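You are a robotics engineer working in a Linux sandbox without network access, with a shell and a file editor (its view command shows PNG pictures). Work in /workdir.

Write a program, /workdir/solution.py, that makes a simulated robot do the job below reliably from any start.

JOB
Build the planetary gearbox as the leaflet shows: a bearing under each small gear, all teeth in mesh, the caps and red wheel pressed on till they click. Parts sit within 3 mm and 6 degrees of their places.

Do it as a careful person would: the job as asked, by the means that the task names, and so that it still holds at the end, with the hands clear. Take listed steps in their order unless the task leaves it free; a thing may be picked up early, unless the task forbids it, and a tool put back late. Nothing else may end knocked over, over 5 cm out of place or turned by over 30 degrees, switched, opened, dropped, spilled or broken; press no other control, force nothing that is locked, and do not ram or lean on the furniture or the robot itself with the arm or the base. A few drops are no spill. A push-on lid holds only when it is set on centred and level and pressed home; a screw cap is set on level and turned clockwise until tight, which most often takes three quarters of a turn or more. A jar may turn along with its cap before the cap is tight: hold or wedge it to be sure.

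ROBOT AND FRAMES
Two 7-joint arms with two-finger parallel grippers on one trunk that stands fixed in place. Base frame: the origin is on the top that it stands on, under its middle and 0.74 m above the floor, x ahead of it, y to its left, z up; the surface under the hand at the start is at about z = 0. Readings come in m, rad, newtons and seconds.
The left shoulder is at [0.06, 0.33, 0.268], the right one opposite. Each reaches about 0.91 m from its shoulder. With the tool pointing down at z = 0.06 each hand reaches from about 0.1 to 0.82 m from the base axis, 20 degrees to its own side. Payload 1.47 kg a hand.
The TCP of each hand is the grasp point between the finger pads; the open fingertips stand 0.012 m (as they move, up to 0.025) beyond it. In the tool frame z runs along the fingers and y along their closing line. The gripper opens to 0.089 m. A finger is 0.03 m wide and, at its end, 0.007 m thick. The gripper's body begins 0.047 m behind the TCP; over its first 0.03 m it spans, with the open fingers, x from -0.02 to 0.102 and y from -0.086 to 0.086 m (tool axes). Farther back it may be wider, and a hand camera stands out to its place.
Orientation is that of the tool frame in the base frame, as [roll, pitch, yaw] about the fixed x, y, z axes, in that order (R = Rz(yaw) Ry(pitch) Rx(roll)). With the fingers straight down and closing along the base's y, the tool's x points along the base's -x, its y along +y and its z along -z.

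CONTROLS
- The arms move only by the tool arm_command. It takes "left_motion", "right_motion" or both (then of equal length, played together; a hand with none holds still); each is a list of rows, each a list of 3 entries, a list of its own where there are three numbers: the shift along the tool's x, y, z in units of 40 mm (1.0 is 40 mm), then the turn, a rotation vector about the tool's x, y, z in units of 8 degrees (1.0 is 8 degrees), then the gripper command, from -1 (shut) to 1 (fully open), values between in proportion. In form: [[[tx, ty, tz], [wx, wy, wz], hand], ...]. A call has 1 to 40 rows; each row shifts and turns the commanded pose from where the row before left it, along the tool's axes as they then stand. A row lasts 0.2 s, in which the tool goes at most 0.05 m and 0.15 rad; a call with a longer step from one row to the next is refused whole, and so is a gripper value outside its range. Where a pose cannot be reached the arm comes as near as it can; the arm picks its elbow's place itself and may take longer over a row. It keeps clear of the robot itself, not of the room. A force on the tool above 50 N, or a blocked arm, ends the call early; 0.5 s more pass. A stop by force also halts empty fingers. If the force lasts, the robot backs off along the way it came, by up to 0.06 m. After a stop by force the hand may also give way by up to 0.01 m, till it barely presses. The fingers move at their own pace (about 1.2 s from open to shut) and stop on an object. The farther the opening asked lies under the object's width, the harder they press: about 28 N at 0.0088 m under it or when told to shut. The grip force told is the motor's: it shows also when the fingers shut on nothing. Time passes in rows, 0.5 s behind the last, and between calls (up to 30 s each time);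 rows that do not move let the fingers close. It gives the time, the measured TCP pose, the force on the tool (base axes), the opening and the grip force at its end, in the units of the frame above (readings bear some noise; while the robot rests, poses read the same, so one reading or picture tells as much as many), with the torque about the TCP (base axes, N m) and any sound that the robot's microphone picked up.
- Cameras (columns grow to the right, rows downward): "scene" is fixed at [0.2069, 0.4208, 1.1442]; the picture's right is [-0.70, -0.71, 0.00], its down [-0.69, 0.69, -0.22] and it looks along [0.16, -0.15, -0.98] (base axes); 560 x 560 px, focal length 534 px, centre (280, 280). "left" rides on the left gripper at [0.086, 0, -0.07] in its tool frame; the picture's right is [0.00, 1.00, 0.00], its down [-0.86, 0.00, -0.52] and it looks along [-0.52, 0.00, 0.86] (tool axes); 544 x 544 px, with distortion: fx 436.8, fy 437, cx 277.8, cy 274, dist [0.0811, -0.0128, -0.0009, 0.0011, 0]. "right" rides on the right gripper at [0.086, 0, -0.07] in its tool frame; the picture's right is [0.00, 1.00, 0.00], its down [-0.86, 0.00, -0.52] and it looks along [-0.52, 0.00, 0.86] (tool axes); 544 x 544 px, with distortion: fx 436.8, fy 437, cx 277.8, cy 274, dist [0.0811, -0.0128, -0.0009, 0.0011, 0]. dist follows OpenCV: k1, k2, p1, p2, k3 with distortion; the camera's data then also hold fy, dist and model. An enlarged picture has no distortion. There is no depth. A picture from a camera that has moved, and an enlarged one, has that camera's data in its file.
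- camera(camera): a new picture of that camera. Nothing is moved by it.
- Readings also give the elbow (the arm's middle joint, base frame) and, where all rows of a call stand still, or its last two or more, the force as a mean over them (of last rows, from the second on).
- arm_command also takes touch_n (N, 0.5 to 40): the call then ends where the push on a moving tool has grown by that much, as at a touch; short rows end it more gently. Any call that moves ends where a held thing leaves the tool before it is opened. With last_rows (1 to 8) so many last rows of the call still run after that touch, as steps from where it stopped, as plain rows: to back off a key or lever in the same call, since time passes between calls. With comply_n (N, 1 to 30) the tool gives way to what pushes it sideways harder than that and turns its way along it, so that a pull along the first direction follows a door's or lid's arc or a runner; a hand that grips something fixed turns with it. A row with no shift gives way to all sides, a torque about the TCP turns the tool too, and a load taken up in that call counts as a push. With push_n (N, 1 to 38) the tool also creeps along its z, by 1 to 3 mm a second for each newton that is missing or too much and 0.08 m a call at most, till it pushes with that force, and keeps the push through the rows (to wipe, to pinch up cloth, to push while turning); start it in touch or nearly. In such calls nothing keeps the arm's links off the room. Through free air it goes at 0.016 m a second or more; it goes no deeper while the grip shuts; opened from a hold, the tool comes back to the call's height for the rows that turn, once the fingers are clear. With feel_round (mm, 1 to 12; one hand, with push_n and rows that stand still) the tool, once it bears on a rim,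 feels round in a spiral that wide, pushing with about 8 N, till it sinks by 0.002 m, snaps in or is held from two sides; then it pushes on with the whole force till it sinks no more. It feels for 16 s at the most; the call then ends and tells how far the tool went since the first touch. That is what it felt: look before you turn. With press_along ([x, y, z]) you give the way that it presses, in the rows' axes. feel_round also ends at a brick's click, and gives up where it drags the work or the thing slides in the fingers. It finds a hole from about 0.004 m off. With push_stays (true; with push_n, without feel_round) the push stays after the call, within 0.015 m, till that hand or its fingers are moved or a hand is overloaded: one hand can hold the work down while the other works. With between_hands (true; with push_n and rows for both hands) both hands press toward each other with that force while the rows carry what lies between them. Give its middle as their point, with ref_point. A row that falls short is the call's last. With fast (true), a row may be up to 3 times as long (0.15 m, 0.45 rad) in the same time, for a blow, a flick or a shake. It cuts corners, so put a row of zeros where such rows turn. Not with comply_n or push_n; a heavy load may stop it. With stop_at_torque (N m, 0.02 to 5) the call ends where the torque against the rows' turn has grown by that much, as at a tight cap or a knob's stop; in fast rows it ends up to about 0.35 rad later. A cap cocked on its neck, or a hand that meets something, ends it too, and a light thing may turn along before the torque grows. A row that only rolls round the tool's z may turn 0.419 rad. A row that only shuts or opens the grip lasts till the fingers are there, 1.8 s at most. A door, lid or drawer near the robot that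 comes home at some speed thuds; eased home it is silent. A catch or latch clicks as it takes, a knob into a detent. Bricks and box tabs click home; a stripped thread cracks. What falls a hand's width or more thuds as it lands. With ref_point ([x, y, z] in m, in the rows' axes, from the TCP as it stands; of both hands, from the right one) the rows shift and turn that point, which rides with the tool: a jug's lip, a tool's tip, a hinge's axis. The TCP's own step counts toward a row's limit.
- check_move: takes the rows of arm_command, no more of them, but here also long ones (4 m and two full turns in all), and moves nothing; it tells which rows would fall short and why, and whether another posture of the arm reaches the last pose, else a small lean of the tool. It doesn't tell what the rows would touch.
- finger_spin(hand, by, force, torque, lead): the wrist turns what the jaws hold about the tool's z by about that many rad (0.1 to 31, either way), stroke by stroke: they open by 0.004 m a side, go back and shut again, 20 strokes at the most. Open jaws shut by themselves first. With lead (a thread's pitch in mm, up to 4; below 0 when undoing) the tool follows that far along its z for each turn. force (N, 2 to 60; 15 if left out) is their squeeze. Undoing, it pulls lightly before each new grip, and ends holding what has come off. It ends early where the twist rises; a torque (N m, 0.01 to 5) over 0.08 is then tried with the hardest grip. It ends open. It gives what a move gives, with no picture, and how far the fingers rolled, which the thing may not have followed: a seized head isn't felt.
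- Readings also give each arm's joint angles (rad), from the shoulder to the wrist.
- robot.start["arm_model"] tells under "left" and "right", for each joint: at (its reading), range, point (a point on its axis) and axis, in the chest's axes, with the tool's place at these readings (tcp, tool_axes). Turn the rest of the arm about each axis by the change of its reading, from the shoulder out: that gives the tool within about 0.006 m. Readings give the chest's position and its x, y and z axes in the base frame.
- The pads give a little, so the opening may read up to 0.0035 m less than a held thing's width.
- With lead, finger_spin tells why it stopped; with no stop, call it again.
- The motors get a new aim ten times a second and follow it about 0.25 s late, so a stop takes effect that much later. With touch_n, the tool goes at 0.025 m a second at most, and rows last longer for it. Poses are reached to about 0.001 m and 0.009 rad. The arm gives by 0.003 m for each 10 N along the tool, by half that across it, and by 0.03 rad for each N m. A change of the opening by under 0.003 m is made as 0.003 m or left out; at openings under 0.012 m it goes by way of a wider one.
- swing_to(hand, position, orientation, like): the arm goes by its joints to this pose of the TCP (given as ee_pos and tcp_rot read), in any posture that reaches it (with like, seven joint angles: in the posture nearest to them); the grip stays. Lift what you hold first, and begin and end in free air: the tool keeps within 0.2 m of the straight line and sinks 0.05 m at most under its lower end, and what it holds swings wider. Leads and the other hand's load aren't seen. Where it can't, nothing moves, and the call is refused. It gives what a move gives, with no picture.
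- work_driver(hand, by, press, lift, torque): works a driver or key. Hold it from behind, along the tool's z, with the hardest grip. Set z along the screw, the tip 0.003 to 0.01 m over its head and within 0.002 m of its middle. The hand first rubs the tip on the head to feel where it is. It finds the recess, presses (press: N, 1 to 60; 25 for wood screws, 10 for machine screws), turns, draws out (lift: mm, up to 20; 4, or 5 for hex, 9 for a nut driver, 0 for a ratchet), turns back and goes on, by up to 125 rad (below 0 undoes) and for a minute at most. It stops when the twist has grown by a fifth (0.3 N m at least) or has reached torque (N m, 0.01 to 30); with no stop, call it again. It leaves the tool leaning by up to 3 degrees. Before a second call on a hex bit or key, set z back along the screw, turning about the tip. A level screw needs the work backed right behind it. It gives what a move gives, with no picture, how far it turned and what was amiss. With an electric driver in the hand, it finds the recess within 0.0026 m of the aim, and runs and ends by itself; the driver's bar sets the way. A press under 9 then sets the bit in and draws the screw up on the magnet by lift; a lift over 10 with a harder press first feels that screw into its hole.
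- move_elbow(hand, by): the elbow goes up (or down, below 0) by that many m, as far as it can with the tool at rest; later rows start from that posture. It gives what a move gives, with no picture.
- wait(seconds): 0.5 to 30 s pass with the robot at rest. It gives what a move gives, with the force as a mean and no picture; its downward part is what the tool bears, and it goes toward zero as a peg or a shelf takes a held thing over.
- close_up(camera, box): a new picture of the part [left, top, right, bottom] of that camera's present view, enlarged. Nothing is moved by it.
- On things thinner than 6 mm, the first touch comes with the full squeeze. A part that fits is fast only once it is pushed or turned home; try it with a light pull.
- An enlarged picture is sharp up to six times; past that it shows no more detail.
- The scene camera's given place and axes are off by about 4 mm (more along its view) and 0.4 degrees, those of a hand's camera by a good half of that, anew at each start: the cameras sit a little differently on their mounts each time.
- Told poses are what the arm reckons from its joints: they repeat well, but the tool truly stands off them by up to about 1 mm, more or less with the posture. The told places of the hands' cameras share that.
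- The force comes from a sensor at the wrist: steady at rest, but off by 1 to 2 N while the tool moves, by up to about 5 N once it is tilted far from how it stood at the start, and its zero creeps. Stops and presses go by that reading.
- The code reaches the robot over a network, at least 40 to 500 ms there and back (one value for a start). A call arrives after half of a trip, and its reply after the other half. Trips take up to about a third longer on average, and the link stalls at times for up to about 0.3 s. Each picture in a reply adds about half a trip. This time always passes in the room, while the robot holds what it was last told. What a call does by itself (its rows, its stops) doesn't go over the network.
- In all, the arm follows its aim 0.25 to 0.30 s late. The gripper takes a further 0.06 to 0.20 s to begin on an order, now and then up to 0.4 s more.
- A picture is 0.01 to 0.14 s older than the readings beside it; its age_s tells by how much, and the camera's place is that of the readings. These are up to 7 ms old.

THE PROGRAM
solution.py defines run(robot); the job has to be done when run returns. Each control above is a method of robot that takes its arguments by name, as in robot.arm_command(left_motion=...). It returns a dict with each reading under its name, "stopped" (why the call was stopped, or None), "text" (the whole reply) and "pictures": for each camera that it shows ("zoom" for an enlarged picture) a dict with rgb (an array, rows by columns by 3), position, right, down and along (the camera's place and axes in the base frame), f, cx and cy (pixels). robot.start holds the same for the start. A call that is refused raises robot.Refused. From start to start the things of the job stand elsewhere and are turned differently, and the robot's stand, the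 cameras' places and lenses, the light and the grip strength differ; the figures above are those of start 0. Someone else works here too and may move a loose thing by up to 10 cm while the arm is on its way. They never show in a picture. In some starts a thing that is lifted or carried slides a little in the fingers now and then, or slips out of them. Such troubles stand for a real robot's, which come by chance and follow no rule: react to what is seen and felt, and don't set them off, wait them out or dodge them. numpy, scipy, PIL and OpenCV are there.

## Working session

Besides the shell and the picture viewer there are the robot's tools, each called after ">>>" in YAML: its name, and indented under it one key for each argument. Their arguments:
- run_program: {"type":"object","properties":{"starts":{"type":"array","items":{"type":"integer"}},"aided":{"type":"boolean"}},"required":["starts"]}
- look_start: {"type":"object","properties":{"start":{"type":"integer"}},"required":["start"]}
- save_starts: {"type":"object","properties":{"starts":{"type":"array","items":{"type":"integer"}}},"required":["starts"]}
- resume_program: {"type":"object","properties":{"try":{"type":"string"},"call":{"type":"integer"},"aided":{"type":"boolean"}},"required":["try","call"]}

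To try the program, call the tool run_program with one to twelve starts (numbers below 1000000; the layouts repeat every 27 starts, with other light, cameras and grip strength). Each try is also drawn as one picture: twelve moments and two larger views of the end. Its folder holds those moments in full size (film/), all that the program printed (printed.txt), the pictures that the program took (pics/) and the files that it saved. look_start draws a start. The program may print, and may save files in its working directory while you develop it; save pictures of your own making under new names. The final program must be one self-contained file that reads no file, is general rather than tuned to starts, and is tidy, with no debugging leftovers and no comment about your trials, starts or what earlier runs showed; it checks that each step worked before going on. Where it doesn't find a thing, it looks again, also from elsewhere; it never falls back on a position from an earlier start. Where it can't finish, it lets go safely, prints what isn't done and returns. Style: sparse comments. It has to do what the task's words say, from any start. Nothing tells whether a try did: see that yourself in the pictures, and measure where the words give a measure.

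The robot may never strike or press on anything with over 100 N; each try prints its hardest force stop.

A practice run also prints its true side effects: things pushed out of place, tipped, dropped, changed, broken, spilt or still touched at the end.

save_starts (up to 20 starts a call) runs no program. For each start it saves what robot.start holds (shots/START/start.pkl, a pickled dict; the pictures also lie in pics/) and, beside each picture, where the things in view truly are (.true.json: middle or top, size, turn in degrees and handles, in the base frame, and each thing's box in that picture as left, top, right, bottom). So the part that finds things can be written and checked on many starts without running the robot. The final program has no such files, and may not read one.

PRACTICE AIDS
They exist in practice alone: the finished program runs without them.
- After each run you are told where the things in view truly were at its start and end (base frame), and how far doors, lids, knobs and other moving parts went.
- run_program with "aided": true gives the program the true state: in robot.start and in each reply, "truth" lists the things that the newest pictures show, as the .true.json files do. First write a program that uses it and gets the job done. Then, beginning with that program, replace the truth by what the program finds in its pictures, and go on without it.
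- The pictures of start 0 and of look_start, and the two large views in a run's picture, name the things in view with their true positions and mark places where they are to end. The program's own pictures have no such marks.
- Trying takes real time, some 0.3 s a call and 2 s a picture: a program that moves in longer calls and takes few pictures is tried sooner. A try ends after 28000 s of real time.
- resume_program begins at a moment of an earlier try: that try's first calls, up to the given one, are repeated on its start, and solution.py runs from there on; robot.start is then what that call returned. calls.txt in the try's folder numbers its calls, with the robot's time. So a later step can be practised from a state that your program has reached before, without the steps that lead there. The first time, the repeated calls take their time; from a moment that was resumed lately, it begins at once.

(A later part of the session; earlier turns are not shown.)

```bash
cd /workdir && cat dev/p7_table.py dev/p9_job.py dev/e_log.py dev/insp.py dev/build.sh
```

```text
# ---------------------------------------------------------------- knowing the table and moving over it

CELLS = np.arange(-.64, .22, .02), span(.74, .02)
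SAFE_HEIGHT = .062


class Table:
    """What is known to lie on the table, and the arms' ways between it."""

    def __init__(self, robot):
        self.robot = robot
        self.arms = [Arm(robot, hand) for hand in HANDS]
        self.loose, self.built, self.base = [], [], None
        self.wood = {}
        views = [View(robot.start['pictures'][name]) for name in ('scene', *HANDS)]
        support = self.lay_out(views)
        for attempt in range(4):
            if support[1:].sum() > 4:
                break
            foot = (self.room.gap_to_leaflet(self.cells) < .06) & (self.room.local(self.cells)[:, 0] < 0)
            arm, tool, _ = sorted(self.outlooks, key=lambda o: -(o[2][0] & foot).sum())[3 * attempt]
            with contextlib.suppress(Trouble):
                self.travel(arm, tool)
            views.append(arm.look())
            support = self.lay_out(views)

    def lay_out(self, views):
        """The leaflet leans before the wall, so it tells where the table and the wall are."""
        leaflet, support = find_leaflet(views)
        self.room = Room(leaflet, {arm.hand: arm.chain for arm in self.arms})
        self.cells = apply(leaflet, grid(*CELLS, [0]))
        self.bare = np.zeros(len(self.cells), bool)
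        self.unseen = np.tile(self.room.on_table(self.cells), (2, 1))
        self.outlooks = self.plan_outlooks()
        return support

    def other(self, arm):
        return self.arms[arm is self.arms[0]]

    def things(self, but=None):
        return [t for t in [self.base, *self.built, *self.loose] if t is not None and t is not but]

    def move_base(self, T):
        change = T @ inverse(self.base.pose)
        for thing in [self.base, *self.built]:
            thing.pose = change @ thing.pose

    # ------------------------------------------------------------ ways

    def gaps(self, arm, q, body, things):
        """For each posture the gaps to the room and to the things, and the height of the hand's lowest point."""
        gripper, links = carried(arm.chain.forward(q)[0], body), arm.chain.balls(q)
        return (self.room.gap(arm.hand, links, gripper), gap_to_things(gripper, things),
                (gripper[..., 2] - gripper[..., 3]).min(1))

    def swept(self, arm, q):
        gripper = carried(arm.chain.forward(q)[0], arm.body()[::3] + (0, 0, 0, .01))
        return np.concatenate([arm.chain.balls(q), gripper], 1)

    def route(self, arm, goal, avoid=None):
        """The postures to swing through on the way to the goal posture."""
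        here, chain = arm.joints, arm.chain
        ends = chain.forward(np.array([here, goal]))[0]
        ways = [[]]
        for height in (.06, .16):
            (first, last), fine = chain.solve([raised(T, height) for T in ends])
            ways += [way for way, ok in (([first], fine[0]), ([last], fine[1]), ([first, last], fine.all())) if ok]
        for radius, height in ((.36, .26), (.27, .2), (.5, .22), (.3, .4)):
            tucked = chain.solve([tool_at(chain.shoulder * (1, 1, 0) + (radius, 0, height), 0)])[0][0]
            first, middle, last = (np.r_[q[0], tucked[1:6], q[6]] for q in (here, (here + goal) / 2, goal))
            ways += [[middle], [first, last], [first, np.r_[last[:6], first[6]], last], [first, np.r_[first[:6], last[6]], last]]
        best, things, body = (-1, None), self.things(), arm.body()
        for way in ways:
            q = between([here, *way, goal], .07)
            room, near, low = self.gaps(arm, q, body, things)
            gap = np.min([room, near + .005, low - SAFE_HEIGHT + .02], 0)
            if avoid is not None:
                gap = np.minimum(gap, gap_to_balls(self.swept(arm, q), avoid) - .01)
            margin = min(gap.min() - min(gap[0], gap[-1], .02), 0)
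            best = max(best, (margin, way), key=lambda b: b[0])
            if margin > -.002:
                break
        if best[0] < -.012:
            raise Trouble('no free way')
        return [here, *best[1], goal]

    def go(self, arm, way):
        for a, b in zip(way, way[1:]):
            count = int(abs(b - a)[0] / 1.1) + 1
            for q in np.linspace(a, b, count + 1)[1:]:
                try:
                    arrived = arm.swing(q)
                except self.robot.Refused as why:
                    raise Trouble(f'the {arm.hand} arm cannot go there: {why}')
                if not arrived:
                    raise Trouble(f'the {arm.hand} arm was stopped on its way')

    def park(self, arm, swept):
        """Takes the arm to a place that is clear of the swept balls."""
        tools = [tool_at(arm.chain.shoulder * (1, 1, 0) + radius * heading(a) + height * UP, a + turn)
                 for a in span(160, 10) * DEG for radius, height in ((.26, .24), (.36, .24)) for turn in (-1.5, 0, 1.5)]
        q, fine = arm.chain.solve(tools)
        q = q[fine]
        room = self.gaps(arm, q, arm.body(), [])[0]
        away = np.array([gap_to_balls(balls[None], swept)[0] for balls in self.swept(arm, q)])
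        score = np.minimum(np.minimum(room / .08, away / .2), 1) - .04 * abs(q - arm.joints)[:, [0, 6]] @ (1, .3)
        for i in np.argsort(-score)[:8]:
            try:
                return self.go(arm, self.route(arm, q[i], self.other(arm).balls()))
            except Trouble:
                continue
        raise Trouble(f'the {arm.hand} arm cannot make way')

    def travel(self, arm, tool):
        """Takes the hand to a pose in free air, with the other arm out of its way."""
        (goal,), (fine,) = arm.chain.solve([tool])
        if not fine:
            raise Trouble('out of reach')
        way, other = self.route(arm, goal), self.other(arm)
        swept = self.swept(arm, between(way, .15)).reshape(-1, 4)
        if gap_to_balls(other.balls()[None], swept)[0] < .09:
            self.park(other, swept)
        self.go(arm, way)

    # ------------------------------------------------------------ looking about

    def clear_part(self, arm, view):
        """The pixels that show the table top or what stands on it."""
        coarse = view.size // 6
        points = view.drop((grid(np.arange(coarse[0]), np.arange(coarse[1])) + .5) * view.size / coarse)
        balls = np.vstack([carried(arm.tool, arm.body()[::2]), self.other(arm).balls()]) + (0, 0, 0, .004)
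        balls = balls[norm(balls[:, :3] - view.eye) > .06]
        clear = self.room.on_table(points) & (norm(points - view.eye) < .7)
        clear[clear] = self.room.in_sight(view.eye, points[clear], balls)
        return cv2.resize(clear.reshape(coarse).T.astype(np.uint8), view.size, interpolation=cv2.INTER_NEAREST) > 0

    def covered(self, visible):
        """The cells on which a small thing, and a large one, would show whole."""
        visible = visible.reshape(len(CELLS[0]), -1).astype(np.uint8)
        discs = (cv2.getStructuringElement(cv2.MORPH_ELLIPSE, (size, size)) for size in (3, 9))
        return np.array([cv2.erode(visible, disc).ravel() > 0 for disc in discs])

    def observe(self, arm):
        """Takes a wide picture and brings what is known of the table up to date."""
        view = arm.look()
        clear, colours = self.clear_part(arm, view), log_colours(view.rgb, 1)
        wood = wood_colour(colours[clear])
        if wood is not None:
            self.wood[arm.hand] = wood
        masks = colour_masks(colours - self.wood.get(arm.hand, (.25, -.35, 5.2)))
        pixels = view.project(self.cells)
        visible = view.inside(pixels) & view.lookup(clear, pixels)
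        self.unseen &= ~self.covered(visible)
        self.bare[visible] = view.lookup(cv2.blur(masks['wood'].astype(np.float32), (9, 9)), pixels[visible]) > .9
        for thing in list(self.loose):
            outline = silhouette(view, thing.kind, thing.pose) > 0
            if outline.any() and view.inside(view.project(thing.middle)) and (masks['wood'] & clear)[outline].mean() > .75:
                self.loose.remove(thing)
        for thing in self.built:
            drawn = cv2.dilate(silhouette(view, thing.kind, thing.pose), np.ones((9, 9), np.uint8))
            masks[KINDS[thing.kind].colour] &= drawn == 0
        for thing in spot_things(view, masks, clear):
            self.note(thing)
        return view

    def note(self, thing):
        if thing.kind == 'base':
            self.base = self.base or thing
            return
        if self.base and abs(apply(inverse(self.base.pose), thing.middle)[:2]).max() < .075:
            return
        twins = [t for t in self.loose if t.kind == thing.kind and apart(t.middle, thing.middle) < t.shape.radius + .01]
        if not twins:
            self.loose.append(thing)
        elif thing.doubt < 1.5 * twins[0].doubt:
            twins[0].pose, twins[0].doubt = thing.pose, thing.doubt

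    def plan_outlooks(self):
        """Poses to look over the table from, with the cells that each would cover."""
        found = []
        for arm in self.arms:
            tools = [tool_at(arm.chain.shoulder * (1, 1, 0) + radius * heading(a) + height * UP, a + turn, pitch * DEG)
                     for a in span(150, 15) * DEG for radius, height in ((.24, .26), (.38, .3), (.52, .3), (.63, .24))
                     for turn, pitch in ((0, 20), (1.5, 0), (-1.5, 0), (2.6, 0), (-2.6, 0))]
            q, fine = arm.chain.solve(tools)
            fine &= self.gaps(arm, q, arm.body(), [])[0] > .05
            for tool in itertools.compress(tools, fine):
                view = arm.sight(tool)
                pixels = view.project(self.cells)
                visible = view.inside(pixels) & (pixels[:, 1] < .68 * view.size[1]) & self.room.on_table(self.cells)
                visible[visible] = self.room.in_sight(view.eye, self.cells[visible], POLE[:0])
                found.append((arm, tool, self.covered(visible)))
        return found

    def missing(self, wanted):
        known = [t.kind for t in self.things() if t not in self.built]
        return [kind for kind, count in wanted.items() if known.count(kind) < count]

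    def search(self, wanted, near=None):
        """Looks over the table till as many loose things of each kind are known as wanted."""
        outlooks = list(self.outlooks)
        centre = apply(self.room.leaflet, (-.2, 0, 0)) if near is None else near
        worth = 1 / (1 + (apart(self.cells, centre) / (.5 if near is None else .12)) ** 4) + .002
        for fresh in range(2):
            if fresh or near is not None:
                self.unseen[:] = self.room.on_table(self.cells)
            while self.missing(wanted):
                sizes = sorted({int(SHAPES[kind].radius > .05) for kind in self.missing(wanted)})
                gains = np.array([(cover & self.unseen)[sizes].sum(0) @ worth for _, _, cover in outlooks])
                if not gains.any():
                    break
                effort = [1 + .3 * apart(tool[:3, 3], arm.aim[:3, 3]) for arm, tool, _ in outlooks]
                arm, tool, _ = outlooks.pop(np.argmax(gains / effort))
                try:
                    self.travel(arm, tool)
                except Trouble:
                    continue
                self.observe(arm)
        return not self.missing(wanted)


def between(postures, step):
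    legs = [np.linspace(a, b, int(abs((b - a) * [1, 1, 1, 1, .4, .4, .25]).max() / step) + 2) for a, b in zip(postures, postures[1:])]
    return np.vstack(legs)


# ---------------------------------------------------------------- the job

SHOULDER, GEAR_SEAT = 14 * MM, 14.3 * MM
COVER_SEAT = PLATE + SHAPES['spacer'].height
COVER_TOP = COVER_SEAT + SHAPES['cover'].height
SHAFT_TOP = GEAR_SEAT + SHAPES['sun'].height

# In the leaflet's order: the kind, where it sits on the base, and the height at which it first may touch.
STEPS = ([('bearing', p + SHOULDER * UP, PIN_TOP) for p in PINS]
         + [('sun', GEAR_SEAT * UP, PIN_TOP)]
         + [('planet', p + GEAR_SEAT * UP, GEAR_SEAT + .014) for p in PINS[1:]]
         + [('ring', PLATE * UP, GEAR_SEAT + .014)]
         + [('spacer', p + PLATE * UP, POST_TOP) for p in POSTS]
         + [('cover', COVER_SEAT * UP, SHAFT_TOP)]
         + [('cap', p + COVER_TOP * UP, POST_TOP) for p in POSTS]
         + [('wheel', COVER_TOP * UP, SHAFT_TOP)])


def mesh_turn(table, kind):
    """The turn on the base at which a gear's teeth meet the gaps of those already there."""
    turns = lambda other: np.array([yaw_of(t.pose) - yaw_of(table.base.pose) for t in table.built if t.kind == other])
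    if kind == 'planet':
        return GEAR_PITCH / 2 - turns('sun')[0]
    if kind == 'ring':
        return np.angle(np.exp(12j * turns('planet')).mean()) / 36 + RING_PITCH / 2
    return GEAR_PITCH / 2 if kind == 'sun' else 0.


def prepare(table):
    table.search({kind: spec.count for kind, spec in KINDS.items()})
    for arm in sorted(table.arms, key=lambda a: abs(apart(a.chain.shoulder, table.base.middle) - .42)):
        if not any(a.calibrated for a in table.arms):
            tools = np.array([tool_at(table.base.middle + .12 * UP, yaw) for yaw in np.arange(12) * 30 * DEG])
            q, fine = arm.chain.solve(tools)
            room = np.minimum(table.gaps(arm, q, arm.body(), [])[0], .04) - .002 * abs(q - arm.joints)[:, 6]
            table.travel(arm, tools[np.argmax(room + fine)])
            table.base.pose, quality = orient_base(table, arm, table.observe(arm))
            log('base', table.base.middle / MM, yaw_of(table.base.pose) / DEG, quality)
        calibrate(table, arm, table.base)


def run(robot):
    table = Table(robot)
    prepare(table)
    for kind, at, entry in STEPS:
        for attempt in range(4):
            try:
                log('----', kind, attempt)
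                table.search({kind: 1})
                place = flat(*at, mesh_turn(table, kind))
                thing, arm, hold, tool, spot = plan(table, [t for t in table.loose if t.kind == kind], table.base.pose @ place)
                log('plan', arm.hand, thing.middle / MM, spot is not None, 'pitch', lean_of(tool @ DOWN) / DEG)
                pick(table, arm, thing, hold, tool)
                if spot is not None:
                    set_down(table, arm, hold, spot)
                    continue
                insert(table, arm, hold, place, entry)
                break
            except Trouble as trouble:
                log('TROUBLE', trouble)
                if any(arm.load for arm in table.arms):
                    return
        else:
            return


import pickle, time
_log, _pics, _t0, _state = open('log.txt', 'w'), [], time.time(), {'clock': 0, 'calls': 0, 'truth': []}


def log(*items):
    text = ' '.join(np.array2string(np.asarray(i), precision=2, suppress_small=True, separator=',', floatmode='fixed').replace(' ', '')
                    if isinstance(i, (float, np.ndarray, np.floating)) else str(i) for i in items)
    _log.write(f"[{_state['calls']} {_state['clock']:.0f}s p{len(_pics)}] {text}\n")
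    _log.flush()
    if 'TROUBLE' in text:
        print(_state['calls'], text[:150])


class _Spy:
    def __init__(self, robot):
        self._robot = robot
        self.start, self.Refused = robot.start, robot.Refused

    def __getattr__(self, name):
        def call(**k):
            r = getattr(self._robot, name)(**k)
            _state['calls'] += 1
            _state['clock'] = r.get('clock', _state['clock'])
            for picture in (r.get('pictures') or {}).values():
                _pics.append(_state['calls'])
                pickle.dump(dict(picture, truth=r.get('truth'), last=_state.get('last')), open(f'p{len(_pics):03d}.pkl', 'wb'))
            if name in ('arm_command', 'swing_to'):
                _state['last'] = {key: v for key, v in r.items() if key not in ('pictures', 'truth')}
                if r['stopped'] and 'as much as was asked' not in r['stopped']:
                    log('STOP', name, r['stopped'])
            return r
        return call


_run = run


def run(robot):
    pickle.dump(robot.start, open('start.pkl', 'wb'))
    try:
        _run(_Spy(robot))
    finally:
        log('end', round(time.time() - _t0))
import pickle,sys,time
exec(open('/workdir/solution.py').read().split("\nimport pickle, time")[0])
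def log(*a): print(*a)
np.set_printoptions(linewidth=200,precision=2,suppress=True)
def pic(run,n): return pickle.load(open(f'/workdir/runs/{run}/p{n:03d}.pkl','rb'))
def overlay(v,form,T,screens=(),up=1):
    im=cv2.resize(v.rgb,None,fx=up,fy=up,interpolation=cv2.INTER_CUBIC)
    e=visible_edges(v,form,T,screens)
    for p in (v.project(apply(T,e[:,:3]))+.5)*up-.5: cv2.circle(im,tuple(np.rint(p*4).astype(int)),3,(0,255,0),-1,shift=2)
    return im
def show(ims,cols=3):
    ims=list(ims)
    while len(ims)%cols: ims.append(ims[0]*0)
    cv2.imwrite('/workdir/tmp/a.png',np.vstack([np.hstack(ims[i:i+cols]) for i in range(0,len(ims),cols)])[...,::-1])
def tool_of(p):
    l=p['last']; h=min(HANDS,key=lambda h:norm(np.array(l[h+'_ee_pos'])-p['position']))
    return pose(l[h+'_ee_pos'],Rotation.from_euler('xyz',l[h+'_tcp_rot']).as_rotvec()),l[h+'_finger_gap']
def fingers(p):
    T,g=tool_of(p); return [(T,finger_boxes(g))]
#!/bin/bash
# build.sh [extra file]: final program, or with a dev-only tail
cd /workdir; cat dev/p[0-9]_*.py "$@" > solution.py; python -m py_compile solution.py && wc -l solution.py
```

```bash
cd /workdir && cat dev/p8_skills.py dev/dims.py
```

```text
# ---------------------------------------------------------------- measuring

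GOOD_FIT = .6
FIXED = 1e-6


def screens_for(table, arm, view, thing):
    near = [t for t in table.things(thing) if apart(t.middle, thing.middle) < t.shape.radius + thing.shape.radius + .06]
    return arm.screens(view) + [(t.pose, t.shape.drums) for t in near]


def own_turns(kind, half=None):
    """Turns about a thing's axis that are worth trying."""
    pitch = KINDS[kind].pitch
    return yaws(pitch / 2 if half is None else min(half, pitch / 2), .7 * MM / SHAPES[kind].radius)


def measure(table, arm, thing, reach=5 * MM, turn=None):
    """Fits a standing thing in an enlarged picture."""
    view = arm.zoom(thing.middle, np.hypot(thing.shape.radius, thing.shape.height / 2) + reach)
    screens, spin = screens_for(table, arm, view, thing), .3 if KINDS[thing.kind].pitch else FIXED
    if thing.kind == 'cover':
        leans = [(*lean, 0) for lean in grid(span(.1, .05), span(.1, .05))]
        rough, _ = Fit(view, thing.shape, thing.pose, (.005, .005, .004, .1, .1, spin), screens).solve(
            (.008, .008, 0), yaws(.1, .02), 1.5 * MM)
        return Fit(view, thing.shape, rough, (.003, .003, .004, .1, .1, spin), screens).solve((.002, .002, .003), leans, MM)
    fit = Fit(view, thing.shape, thing.pose, (reach, reach, .5 * MM, .004, .004, spin), screens)
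    return fit.solve((reach, reach, 0), own_turns(thing.kind, turn))


def measure_load(table, arm, view, reach):
    """Fits the held thing anew; it may have slid or swivelled between the pads."""
    tool, kind = arm.tool_in(view), arm.load.kind
    spin = .05 if KINDS[kind].pitch else FIXED
    fit = Fit(view, arm.load.shape, tool @ arm.load.pose, (reach, .7 * MM, reach, .01, .05, spin), arm.screens(view)[:1],
              tool[:3, :3], apply(tool, (tip_reach(arm.gap) - .003) * UP))
    turns = [turn + (0, swivel, 0) for turn in own_turns(kind, 30 * reach / (arm.load.shape.radius / .02))
             for swivel in span(30 * reach, .1)]
    T, quality = fit.solve((reach, .6 * MM, reach), turns)
    if quality > GOOD_FIT:
        arm.load.pose = inverse(tool) @ T
    return quality


def fit_base(table, arm, view, spread=(.003, .003, .0015, .004, .004, .03)):
    base = table.base
    fit = Fit(view, base.shape, level(base.pose), spread, screens_for(table, arm, view, base))
    return fit.solve((.004, .004, .002), yaws(.02, .01), MM, 4)


def orient_base(table, arm, view):
    """Finds the bare base's turn, of which only the pins tell the quarter."""
    base, spread = table.base, (.01, .01, .01, .01, .01, .1)
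    rough, _ = Fit(view, base.shape, base.pose, spread, arm.screens(view)).solve((.014, .014, .01), yaws(.15, .025), 2 * MM, 6)
    pins = Shape(base.shape.edges[norm(base.shape.edges[:, :2]) < .05], base.shape.drums, base.shape.sides[:4])
    quarters = [rough @ flat(0, 0, 0, i * np.pi / 2) for i in range(4)]
    quality = [Fit(view, pins, T, [MM] * 3 + [.003] * 3, arm.screens(view)).refine(np.zeros(6), .3 * MM)[0] for T in quarters]
    return level(quarters[np.argmax(quality)]), max(quality)


def calibrate(table, arm, thing):
    """Looks at one thing from several sides; what does not agree is the error of the camera's mount."""
    large = thing.shape.radius > .05
    inward = unit((arm.chain.shoulder - thing.middle) * (1, 1, 0))
    for offset in (0, .04, -.04, .08, -.08, .13, -.13):
        tips = thing.middle * (1, 1, 0) + offset * inward + (.13 + abs(offset)) * UP
        tools = np.array([tool_at(tips, yaw, gap=WIDE_OPEN) for yaw in np.arange(24) * 15 * DEG])
        q, fine = arm.chain.solve(tools)
        fine &= table.gaps(arm, q, arm.body(), [])[0] > .025
        if fine.sum() >= 10:
            break
    else:
        return
    order = np.flatnonzero(fine)[np.argsort(q[fine, 6] * -np.sign(arm.joints[6] + 1e-9))]
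    seen = []
    for i in order[np.linspace(0, len(order) - 1, 5).astype(int)[:4 + (len(order) < 20)]]:
        table.travel(arm, tools[i])
        view = arm.look() if large else arm.zoom(thing.middle, thing.shape.radius + .015)
        spread = (.01, .01, .01, .01, .01, .05 if KINDS[thing.kind].pitch else FIXED)
        T, quality = Fit(view, thing.shape, thing.pose, spread, screens_for(table, arm, view, thing)).solve(
            (.012, .012, .012), yaws(.03, .015) * bool(KINDS[thing.kind].pitch), 1.5 * MM, 6)
        log('  calib', T[:3, 3] / MM, quality)
        if quality > GOOD_FIT + .1:
            seen.append((view.told, inverse(view.frame) @ T))

    def misfit(x):
        mount, true = pose(x[:3], x[3:6]), thing.pose @ pose(x[6:9], x[9:])
        errors = [inverse(true) @ told @ mount @ T for told, T in seen]
        return np.r_[np.ravel([(E[:3, 3] / (.2 * MM), turn_of(E) * large / .002) for E in errors]),
                     x[:3] / (.0025, .0025, .005), x[3:6] / .004, (true[2, 3] - thing.pose[2, 3]) / (.5 * MM), x[9:] / (.004, .004, 1)]

    if len(seen) >= 3:
        x = least_squares(misfit, np.zeros(12), x_scale=MM).x
        arm.mount, arm.calibrated = pose(x[:3], x[3:6]), True
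        thing.pose = thing.pose @ flat(*x[6:8], 0, x[11])
        log('calibrated', arm.hand, thing.kind, len(seen), x / MM, 'rms', np.sqrt((misfit(x) ** 2).mean()))


# ---------------------------------------------------------------- ways to hold a thing

HOVER = .085


@dataclass
class Hold:
    """The tool in the thing's frame, the width between the pads, and the turn after which the hold repeats."""
    tool: np.ndarray
    width: float
    step: float

    def tools(self, T):
        return np.array([T @ flat(0, 0, 0, a) @ self.tool for a in np.arange(0, 2 * np.pi - 1e-6, self.step)])


def holds(kind, pitch):
    """pitch: the tool's lean about its closing line, which dips one corner of the fingers."""
    dip, spec = .016 * abs(np.sin(pitch)), KINDS[kind]
    width, tips, top = spec.width, spec.tips + dip, min(SHAPES[kind].height, .025)
    step = spec.pitch if kind in ('sun', 'planet', 'ring', 'cover') else 15 * DEG
    if kind in ('sun', 'planet') and tips > .021:
        width, tips, top = .04, .001 + dip, .014
    if kind in ('bearing', 'cover'):
        tips = max(spec.tips, dip - .002)
    if tips > top - .003:
        return []
    if kind == 'ring':
        wall = (.066 - width / 2) * heading(5 * DEG) + tips * UP
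        return [Hold(tool_at(wall, side * 90 * DEG + 5 * DEG, pitch, width), width, step) for side in (-1, 1)]
    return [Hold(tool_at(tips * UP, 15 * DEG * (width == .04), pitch, width), width, step)]


def hover_over(tool, T):
    """The tool raised till the thing at T would be clear of all that stands on the table."""
    return raised(tool, HOVER - T[2, 3] + (.02 if T[2, 3] > .03 else 0))


def best_tool(table, arm, hold, T, but, slack, near=None):
    """The roomiest way for the arm to apply the hold to a thing at T: a score and the tool's pose, or None."""
    tools = hold.tools(T)
    if near is not None:
        tools = tools[norm(turn_of(tools @ inverse(near))) < max(.6 * hold.step, .4)]
    if not len(tools) or apart(T[:3, 3], arm.chain.shoulder) > 1:
        return None
    q, fine = arm.chain.solve(np.concatenate([tools, [hover_over(tool, T) for tool in tools]]))
    fine = fine.reshape(2, -1).all(0) & (abs(np.subtract(*q.reshape(2, -1, 7))).max(1) < 1)
    if not fine.any():
        return None
    q = q.reshape(2, -1, 7)[:, fine]
    body = gripper_balls(min(hold.width + slack, WIDE_OPEN))
    room, things, _ = (g.reshape(2, -1).min(0) for g in table.gaps(arm, q.reshape(-1, 7), body, table.things(but)))
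    floor = table.gaps(arm, q[0], body[body[:, 2] < -.02], [])[2]
    score = np.minimum(room / .035, 1) + np.minimum(things / .005, 1) - .03 * abs(q[1, :, 6])
    if near is not None:
        score -= .3 * norm(turn_of(tools[fine] @ inverse(near)))
    score[(room < .006) | (things < .3 * MM) | (floor < .008)] = -1
    return (score.max(), tools[fine][score.argmax()]) if score.max() > -1 else None


PICK_SLACK, PLACE_SLACK = .013, .005
PITCHES = np.array([0, 15, -15, 30, -30, 45, -45]) * DEG


def pickers(table, thing, pitches):
    for pitch, arm in itertools.product(pitches, table.arms):
        for hold in holds(thing.kind, pitch):
            found = best_tool(table, arm, hold, thing.pose, thing, PICK_SLACK)
            if found:
                yield arm, hold, *found


def free_spots(table, thing, count=25):
    """Bare places with room for the thing and the fingers, nearest the way to the base first."""
    need = thing.shape.radius + .035
    size = 2 * int(np.ceil(need / .02)) + 1
    bare = cv2.erode(table.bare.reshape(len(CELLS[0]), -1).astype(np.uint8), cv2.getStructuringElement(cv2.MORPH_ELLIPSE, (size, size)))
    spots = table.cells[bare.ravel() > 0]
    for other in table.things(thing):
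        spots = spots[apart(spots, other.middle) > need + other.shape.radius + (.03 if other is table.base else 0)]
    spots = spots[np.argsort(apart(spots, table.base.middle) + .5 * apart(spots, thing.middle))]
    chosen = []
    for spot in spots:
        if len(chosen) < count and all(apart(spot, other) > .045 for other in chosen):
            chosen.append(spot)
    return chosen


def plan(table, things, target):
    """Which thing an arm takes and how; and a spot to set it down on first, if no hold serves for both ends."""
    for pitches in (PITCHES[:1], PITCHES[1:3], PITCHES[3:]):
        kind = things[0].kind
        finishers = [(arm, hold, found[0]) for pitch in pitches for arm in table.arms for hold in holds(kind, pitch)
                     if (found := best_tool(table, arm, hold, target, None, PLACE_SLACK))]
        direct = [(score + found[0], thing, arm, hold, found[1]) for thing in things for arm, hold, score in finishers
                  if (found := best_tool(table, arm, hold, thing.pose, thing, PICK_SLACK))]
        if direct:
            return *max(direct, key=lambda d: d[0] - .2 * apart(d[2].aim[:3, 3], d[1].middle))[1:], None
        for thing in things if finishers else ():
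            for arm, hold, _, tool in pickers(table, thing, PITCHES):
                for spot in free_spots(table, thing):
                    T = flat(*spot[:2], 0, yaw_of(thing.pose))
                    if (best_tool(table, arm, hold, T, thing, PICK_SLACK) or [0])[0] > 1.7 and any(
                            (best_tool(table, a, h, T, thing, PICK_SLACK) or [0])[0] > 1.7 for a, h, _ in finishers):
                        return thing, arm, hold, tool, T
    raise Trouble(f'no way to bring a {things[0].kind} to its place')


# ---------------------------------------------------------------- taking and setting

def pick(table, arm, thing, hold, tool):
    arm.open(hold.width + PICK_SLACK)
    table.travel(arm, hover_over(tool, thing.pose))
    expected = thing.middle
    table.observe(arm)
    if thing not in table.loose or apart(thing.middle, expected) > .025:
        raise Trouble(f'the {thing.kind} is no longer there')
    T, quality = measure(table, arm, thing)
    log('measured', thing.kind, Thing(thing.kind, T).middle / MM, 'yaw', yaw_of(T) / DEG, 'lean', lean_of(T) / DEG, 'q', quality)
    if quality < GOOD_FIT:
        table.loose.remove(thing)
        raise Trouble(f'what looked like a {thing.kind} is none')
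    thing.pose = T
    if not arm.calibrated:
        here = arm.aim
        calibrate(table, arm, thing)
        table.travel(arm, here)
    found = best_tool(table, arm, hold, thing.pose, thing, PICK_SLACK, arm.aim)
    if not found:
        raise Trouble(f'no room to take the {thing.kind}')
    tool = found[1]
    above = raised(tool, thing.shape.height + .006)
    arm.follow(line(arm.aim, above, .01)[:-1])
    arm.follow(line(arm.aim, above, .004) + line(above, tool, .003), touch_n=6)
    short = (arm.tool - tool)[2, 3]
    log('down', arm.reply['stopped'], short / MM, arm.read('wrist_force'))
    if short > .003:
        arm.slide(hover_over(arm.aim, thing.pose))
        raise Trouble(f'the fingers met something above the {thing.kind}')
    arm.open(0)
    log('closed', arm.gap / MM, arm.read('gripper_force'), arm.read('wrist_force'))
    if not -.005 < arm.gap - hold.width < .003:
        arm.open(hold.width + PICK_SLACK)
        arm.slide(hover_over(arm.aim, thing.pose))
        raise Trouble(f'the {thing.kind} is not between the fingers')
    table.loose.remove(thing)
    arm.load = Thing(thing.kind, inverse(arm.aim) @ thing.pose)
    clear = raised(arm.aim, .012)
    arm.follow(line(arm.aim, clear, .004) + line(clear, hover_over(arm.aim, thing.pose), .015))
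    check_load(arm, hold)


def check_load(arm, hold):
    if arm.gap < hold.width - .006:
        kind, arm.load = arm.load.kind, None
        raise Trouble(f'the {kind} has slipped out')


def let_go(arm, hold, T, slack):
    arm.open(hold.width + slack)
    arm.load = None
    clear = raised(arm.aim, .015)
    arm.follow(line(arm.aim, clear, .005) + line(clear, hover_over(arm.aim, T), .015))


def carry(table, arm, hold, T, slack):
    found = best_tool(table, arm, hold, T, None, slack)
    if not found:
        raise Trouble(f'no room for the {arm.load.kind}')
    table.travel(arm, hover_over(found[1], T))
    check_load(arm, hold)


def tool_for(arm, T):
    """The tool's pose that brings the load to T, or to the nearest pose that is as good."""
    now, pitch = arm.aim @ arm.load.pose, KINDS[arm.load.kind].pitch
    off = yaw_of(now) - yaw_of(T)
    spin = off - wrap(off, pitch) if pitch and arm.load.kind != 'wheel' else off
    return T @ flat(0, 0, 0, spin) @ inverse(arm.load.pose)


def set_down(table, arm, hold, T):
    carry(table, arm, hold, T, PICK_SLACK)
    view = table.observe(arm)
    measure_load(table, arm, view, .005)
    kind = arm.load.kind
    T = flat(*T[:2, 3], 0, yaw_of(arm.aim @ arm.load.pose))
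    tool = tool_for(arm, T)
    arm.slide(raised(tool, .03), .012)
    arm.follow(line(arm.aim, raised(tool, .005), .004) + line(raised(tool, .005), raised(tool, -.002), .0015), touch_n=5)
    let_go(arm, hold, T, PICK_SLACK)
    table.loose.append(Thing(kind, T, .001))


def locate_base(table, arm):
    view = arm.look()
    T, quality = fit_base(table, arm, view)
    change = inverse(table.base.pose) @ T
    log('base', change[:3, 3] / MM, turn_of(change) / MM, 'q', quality)
    if quality < GOOD_FIT:
        raise Trouble('the base is not where it was')
    table.move_base(T)
    return view


def insert(table, arm, hold, place, entry):
    """Sets the load into its place (in the base's frame); entry is the height at which it first may touch."""
    kind = arm.load.kind
    carry(table, arm, hold, table.base.pose @ place, PLACE_SLACK)
    view = locate_base(table, arm)
    before = arm.load.pose
    quality = measure_load(table, arm, view, .005)
    log('in hand', (arm.load.pose - before)[:3, 3] / MM, turn_of(arm.load.pose @ inverse(before)) / DEG, 'q', quality)
    target = table.base.pose @ place
    depth = entry + .003 - place[2, 3]
    arm.slide(raised(tool_for(arm, target), depth + .002), .008)
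    held = Thing(kind, arm.aim @ arm.load.pose)
    view = arm.zoom(held.middle, np.hypot(held.shape.radius, held.shape.height / 2) + .004)
    before = arm.load.pose
    quality = measure_load(table, arm, view, .0015)
    log('in hand', (arm.load.pose - before)[:3, 3] / MM, turn_of(arm.load.pose @ inverse(before)) / DEG, 'q', quality)
    tool = tool_for(arm, target)
    start = raised(tool, depth)
    arm.follow(line(arm.aim, start, .002) + line(start, raised(tool, -.004), .0015), touch_n=8)
    log('lowered', str(arm.reply['stopped'])[:18], (arm.tool - tool)[:3, 3] / MM, arm.read('wrist_force'))
    if (arm.tool - tool)[2, 3] > .003 and kind not in ('cap', 'wheel'):
        arm.zoom(held.middle, .04)
        for i in range(3):
            arm.slide(raised(tool, -.004), .001, touch_n=12)
            log('JAM pushed', (arm.tool - tool)[:3, 3] / MM, arm.read('wrist_force'), arm.read('wrist_torque'))
        arm.zoom(held.middle, .04)
    if kind in ('cap', 'wheel'):
        for i in range(3):
            arm.slide(raised(arm.aim, -.02), .001, touch_n=15 + 10 * i)
            log('pushed', str(arm.reply['stopped'])[:18], (arm.tool - tool)[:3, 3] / MM, arm.read('wrist_force'), sorted(set(arm.reply) - set(table.robot.start)), [l for l in arm.reply['text'].splitlines() if not l.startswith(('left', 'right', 'chest'))])
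    part = Thing(kind, arm.tool @ arm.load.pose)
    let_go(arm, hold, target, PLACE_SLACK)
    part.pose = target @ flat(0, 0, 0, yaw_of(part.pose) - yaw_of(target))
    view = arm.zoom(part.middle, np.hypot(part.shape.radius, part.shape.height / 2) + .004)
    spin = .1 if KINDS[kind].pitch else FIXED
    T, quality = Fit(view, part.shape, part.pose, (.5 * MM, .5 * MM, .004, .02, .02, spin), screens_for(table, arm, view, part)).solve(
        (.6 * MM, .6 * MM, .006), own_turns(kind, .1))
    change = inverse(part.pose) @ T
    log('seated', change[:3, 3] / MM, turn_of(change) / DEG, 'q', quality)
    part.pose = part.pose @ flat(0, 0, 0, yaw_of(change))
    table.built.append(part)
import sys,pickle,json
exec(open('dev/p1_geometry.py').read()+open('dev/p2_parts.py').read()+open('dev/p4_views.py').read())
np.set_printoptions(suppress=True,precision=2,linewidth=170)
def gear(d): return around(chain([(14.2,d['ta']),(15.6,d['tb']),(17,d['tc']),(18.3,d['td']),(19.2,d['te'])],d['zt'],2),12)
def M(kind,d):
    if kind=='base':
        e=[around(stroke((d['h'],0,d['zp']),(d['h'],62,d['zp']),14),4)]
        for p in PINS/36*d['R']: e+=[rim(d['pt'],d['pz'],p,20),rim(d['pr'],d['pc'],p,20),rim(d['sr'],d['sz'],p,20)]
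        for p in POSTS: e+=[rim(d['qt'],d['qz'],p,20),rim(d['qr'],d['qc'],p,20)]
        return shape(e,[drum(d['pr'],13,d['pc'],p) for p in PINS/36*d['R']]+[drum(d['qr'],12,d['qc'],p) for p in POSTS],range(8))
    if kind=='bearing': return shape([rim(11,d['zc']),rim(d['a'],7),rim(d['b'],7),rim(d['c'],7),rim(d['d'],7),rim(d['e'],d['ze']),rim(11,d['z0'])],[drum(11,.3,d['zc'],bore=4)],[0])
    if kind=='planet': return shape([gear(d),rim(d['a'],25),rim(d['b'],d['zb']),rim(d['b'],d['zt']),rim(d['c'],25),rim(d['d'],d['zd'])],[drum(d['b'],d['zt'],d['zb'],bore=5)],[0])
    if kind=='sun': return shape([gear(d),rim(d['a'],d['za']),rim(d['b'],d['zb']),rim(d['b'],d['zt']),rim(d['c'],50),rim(d['d'],d['zd']),rim(d['d'],d['za'])],[drum(d['b'],d['zt'],d['zb']),drum(d['d'],d['za'],d['zd'])],[0,1])
    if kind=='ring': return shape([rim(d['r'],d['z'],count=120),rim(d['r'],0,count=120),around(np.vstack([stroke((d['ri'],d['wi'],d['z']),(d['ro'],d['wo'],d['z']),3),stroke((d['ro']+.0,3.9,d['z']),(d['ro']-.07,4.7,d['z']),1)]),36)],[drum(d['r'],0,d['z'],bore=58)])
    if kind=='cover':
        e=[rim(d['a'],8,count=80),rim(d['b'],8,count=80),rim(d['c'],8),rim(d['d'],8)]
        for p in POSTS: e+=[rim(d['e'],8,p,24),rim(d['f'],8,p,24)]
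        w=d['w']/2**.5
        e+=[around(stroke((32+w,32-w,8),(52+w,52-w,8),8),4)]
        return shape(e,[drum(41,0,8,bore=31)])
    if kind=='spacer': return shape([rim(d['r'],d['z']),rim(d['r'],0),rim(d['a'],d['z']),rim(d['b'],d['zb'])],[drum(d['r'],0,d['z'],bore=4.4)],[0])
    if kind=='cap': return shape([rim(d['r'],d['zr']),rim(d['r0'],d['z0']),rim(d['a'],d['z'])],[drum(d['r'],d['z0'],d['zr']),drum(d['a'],d['zr'],d['z'])],[0])
    if kind=='wheel':
        a=np.arange(16*8+1)*np.pi/64; c=(d['r']+d['a']*np.cos(16*a))[:,None]*heading(a)[:,:2]
        return shape([chain(list(c),d['z'],1),chain(list(c),0,1)],[drum(d['r']-.2,0,d['z'])])
G=dict(ta=1.9,tb=2.15,tc=2.1,td=1.7,te=1.2,zt=15.)
D=dict(base=dict(h=75.,zp=10.,R=36.,pt=2.8,pz=26.5,pr=3.8,pc=25.,sr=5.5,sz=13.5,qt=3.,qz=60.,qr=4.,qc=58.5),
 bearing=dict(zc=6.7,a=10.7,b=9.4,c=5.9,d=4.5,e=4.,ze=6.6,z0=.3),planet=dict(G,a=11.1,b=11.5,zb=24.5,c=5.45,d=5.,zd=24.5),
 sun=dict(G,a=10.,za=25.,b=11.,zb=24.,c=4.9,d=6.,zd=48.5),ring=dict(r=66.,z=16.,ri=53.,wi=1.,ro=57.5,wo=3.5),
 cover=dict(a=41.,b=31.,c=14.,d=6.5,e=10.,f=4.5,w=6.),spacer=dict(r=8.,z=29.,a=5.4,b=4.4,zb=28.),cap=dict(r=9.,zr=13.,a=7.5,z=16.,r0=9.,z0=1.),wheel=dict(r=16.5,a=.5,z=18.))
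R4='runs/004_start16/'
OBS=dict(base=((.307,.04,0,-90),'base0 base1 base2 pins0 pins1 pins2 pins3 post0',3),bearing=((.441,.334,.012,0),'bal0 bal1 bal2',0),planet=((.338,.233,0,-18),'pla0 pla1 pla2',15),
 sun=((.452,.443,0,-53),'sun0 sun1 sun2',15),ring=((.216,.205,0,-91),'rin0 rin1 rin2',5),cover=((.284,-.14,.01,-80),'cov0 cov1 cov2',2),spacer=((.422,-.313,0,0),'spa0 spa1',0),cap=((.44,-.156,0,0),'loc0 loc1',0),wheel=((.536,-.189,0,-31),'whe0 whe1',10))
def draw(v,form,T,screens=()):
    im=v.rgb.copy()
    for u in v.project(apply(T,visible_edges(v,form,T,screens)[:,:3])): im[int(round(u[1])),int(round(u[0]))]=(0,255,255); im[int(round(u[1])),int(round(u[0]))-1]=(0,0,0)
    return im[...,::-1]
if __name__=='__main__':
  for kind in sys.argv[1:]:
    (x,y,z,yaw),names,yr=OBS[kind]; d=dict(D[kind]); d0=dict(d); keys=list(d)
    vs=[View(pickle.load(open(R4+n+'.pkl','rb'))) for n in names.split()]
    fits=[Fit(v,M(kind,d),flat(x,y,z,yaw*DEG),[4*MM,4*MM,.5*MM,.004,.004,.3 if yr else 1e-4]) for v in vs]
    for f in fits: f.guess=f.solve((4*MM,4*MM,0),yaws(yr*DEG,(2.5 if yr>9 else 1)*DEG))[0]; f.guess[2,3]=z
    ch=[f.refine(np.zeros(6),.5*MM)[1] for f in fits]
    for it,wmm in enumerate(np.geomspace(.6,.05,16)):
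        n=len(keys); N=n+6*len(fits); H=np.zeros((N,N)); b=np.zeros(N); form=M(kind,d); q=[]
        alt=[M(kind,{**d,k:d[k]+.001}) for k in keys]
        for i,f in enumerate(fits):
            T=f.pose(ch[i]); f.form=form; E=visible_edges(f.view,form,T,[]); w=max(1.3,wmm*MM*f.scale)
            at,nr,sl=f.slopes(E,ch[i]); off,wt=f.nearest_edges(at,nr,w); J=np.zeros((len(E),N)); J[:,n+6*i:n+6*i+6]=np.einsum('pij,pi->pj',sl,nr)
            for j,a in enumerate(alt):
                E2=visible_edges(f.view,a,T,[]); k=norm(E[:,None,:3]-E2[None,:,:3]).argmin(1); dd=((f.view.project(apply(T,E2[k,:3]))-at)*nr).sum(1)/.001; J[:,j]=np.where(abs(dd)<40,dd,0)
            H+=(J.T*wt)@J/w**2; b+=(J.T*wt)@off/w**2; s=slice(n+6*i,n+6*i+6); H[s,s]+=np.diag(f.spread**-2.); b[s]-=ch[i]/f.spread**2; q.append(wt.mean())
        H[:n,:n]+=np.eye(n)/1.; b[:n]-=np.array([d[k]-d0[k] for k in keys])
        st=np.linalg.solve(H,b)
        for j,k in enumerate(keys): d[k]+=st[j]
        ch=[c+st[n+6*i:n+6*i+6] for i,c in enumerate(ch)]
    print(kind,{k:round(float(v),2) for k,v in d.items()},'q',np.array(q))
    print('   ',*[np.r_[(f.pose(c)[:3,3]-[x,y,z])*1e3,yaw_of(f.pose(c))/DEG].round(1) for f,c in zip(fits,ch)])
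    for i,(f,c) in enumerate(zip(fits,ch)): cv2.imwrite(f'tmp/d_{kind}{i}.png',draw(f.view,M(kind,d),f.pose(c)))
```

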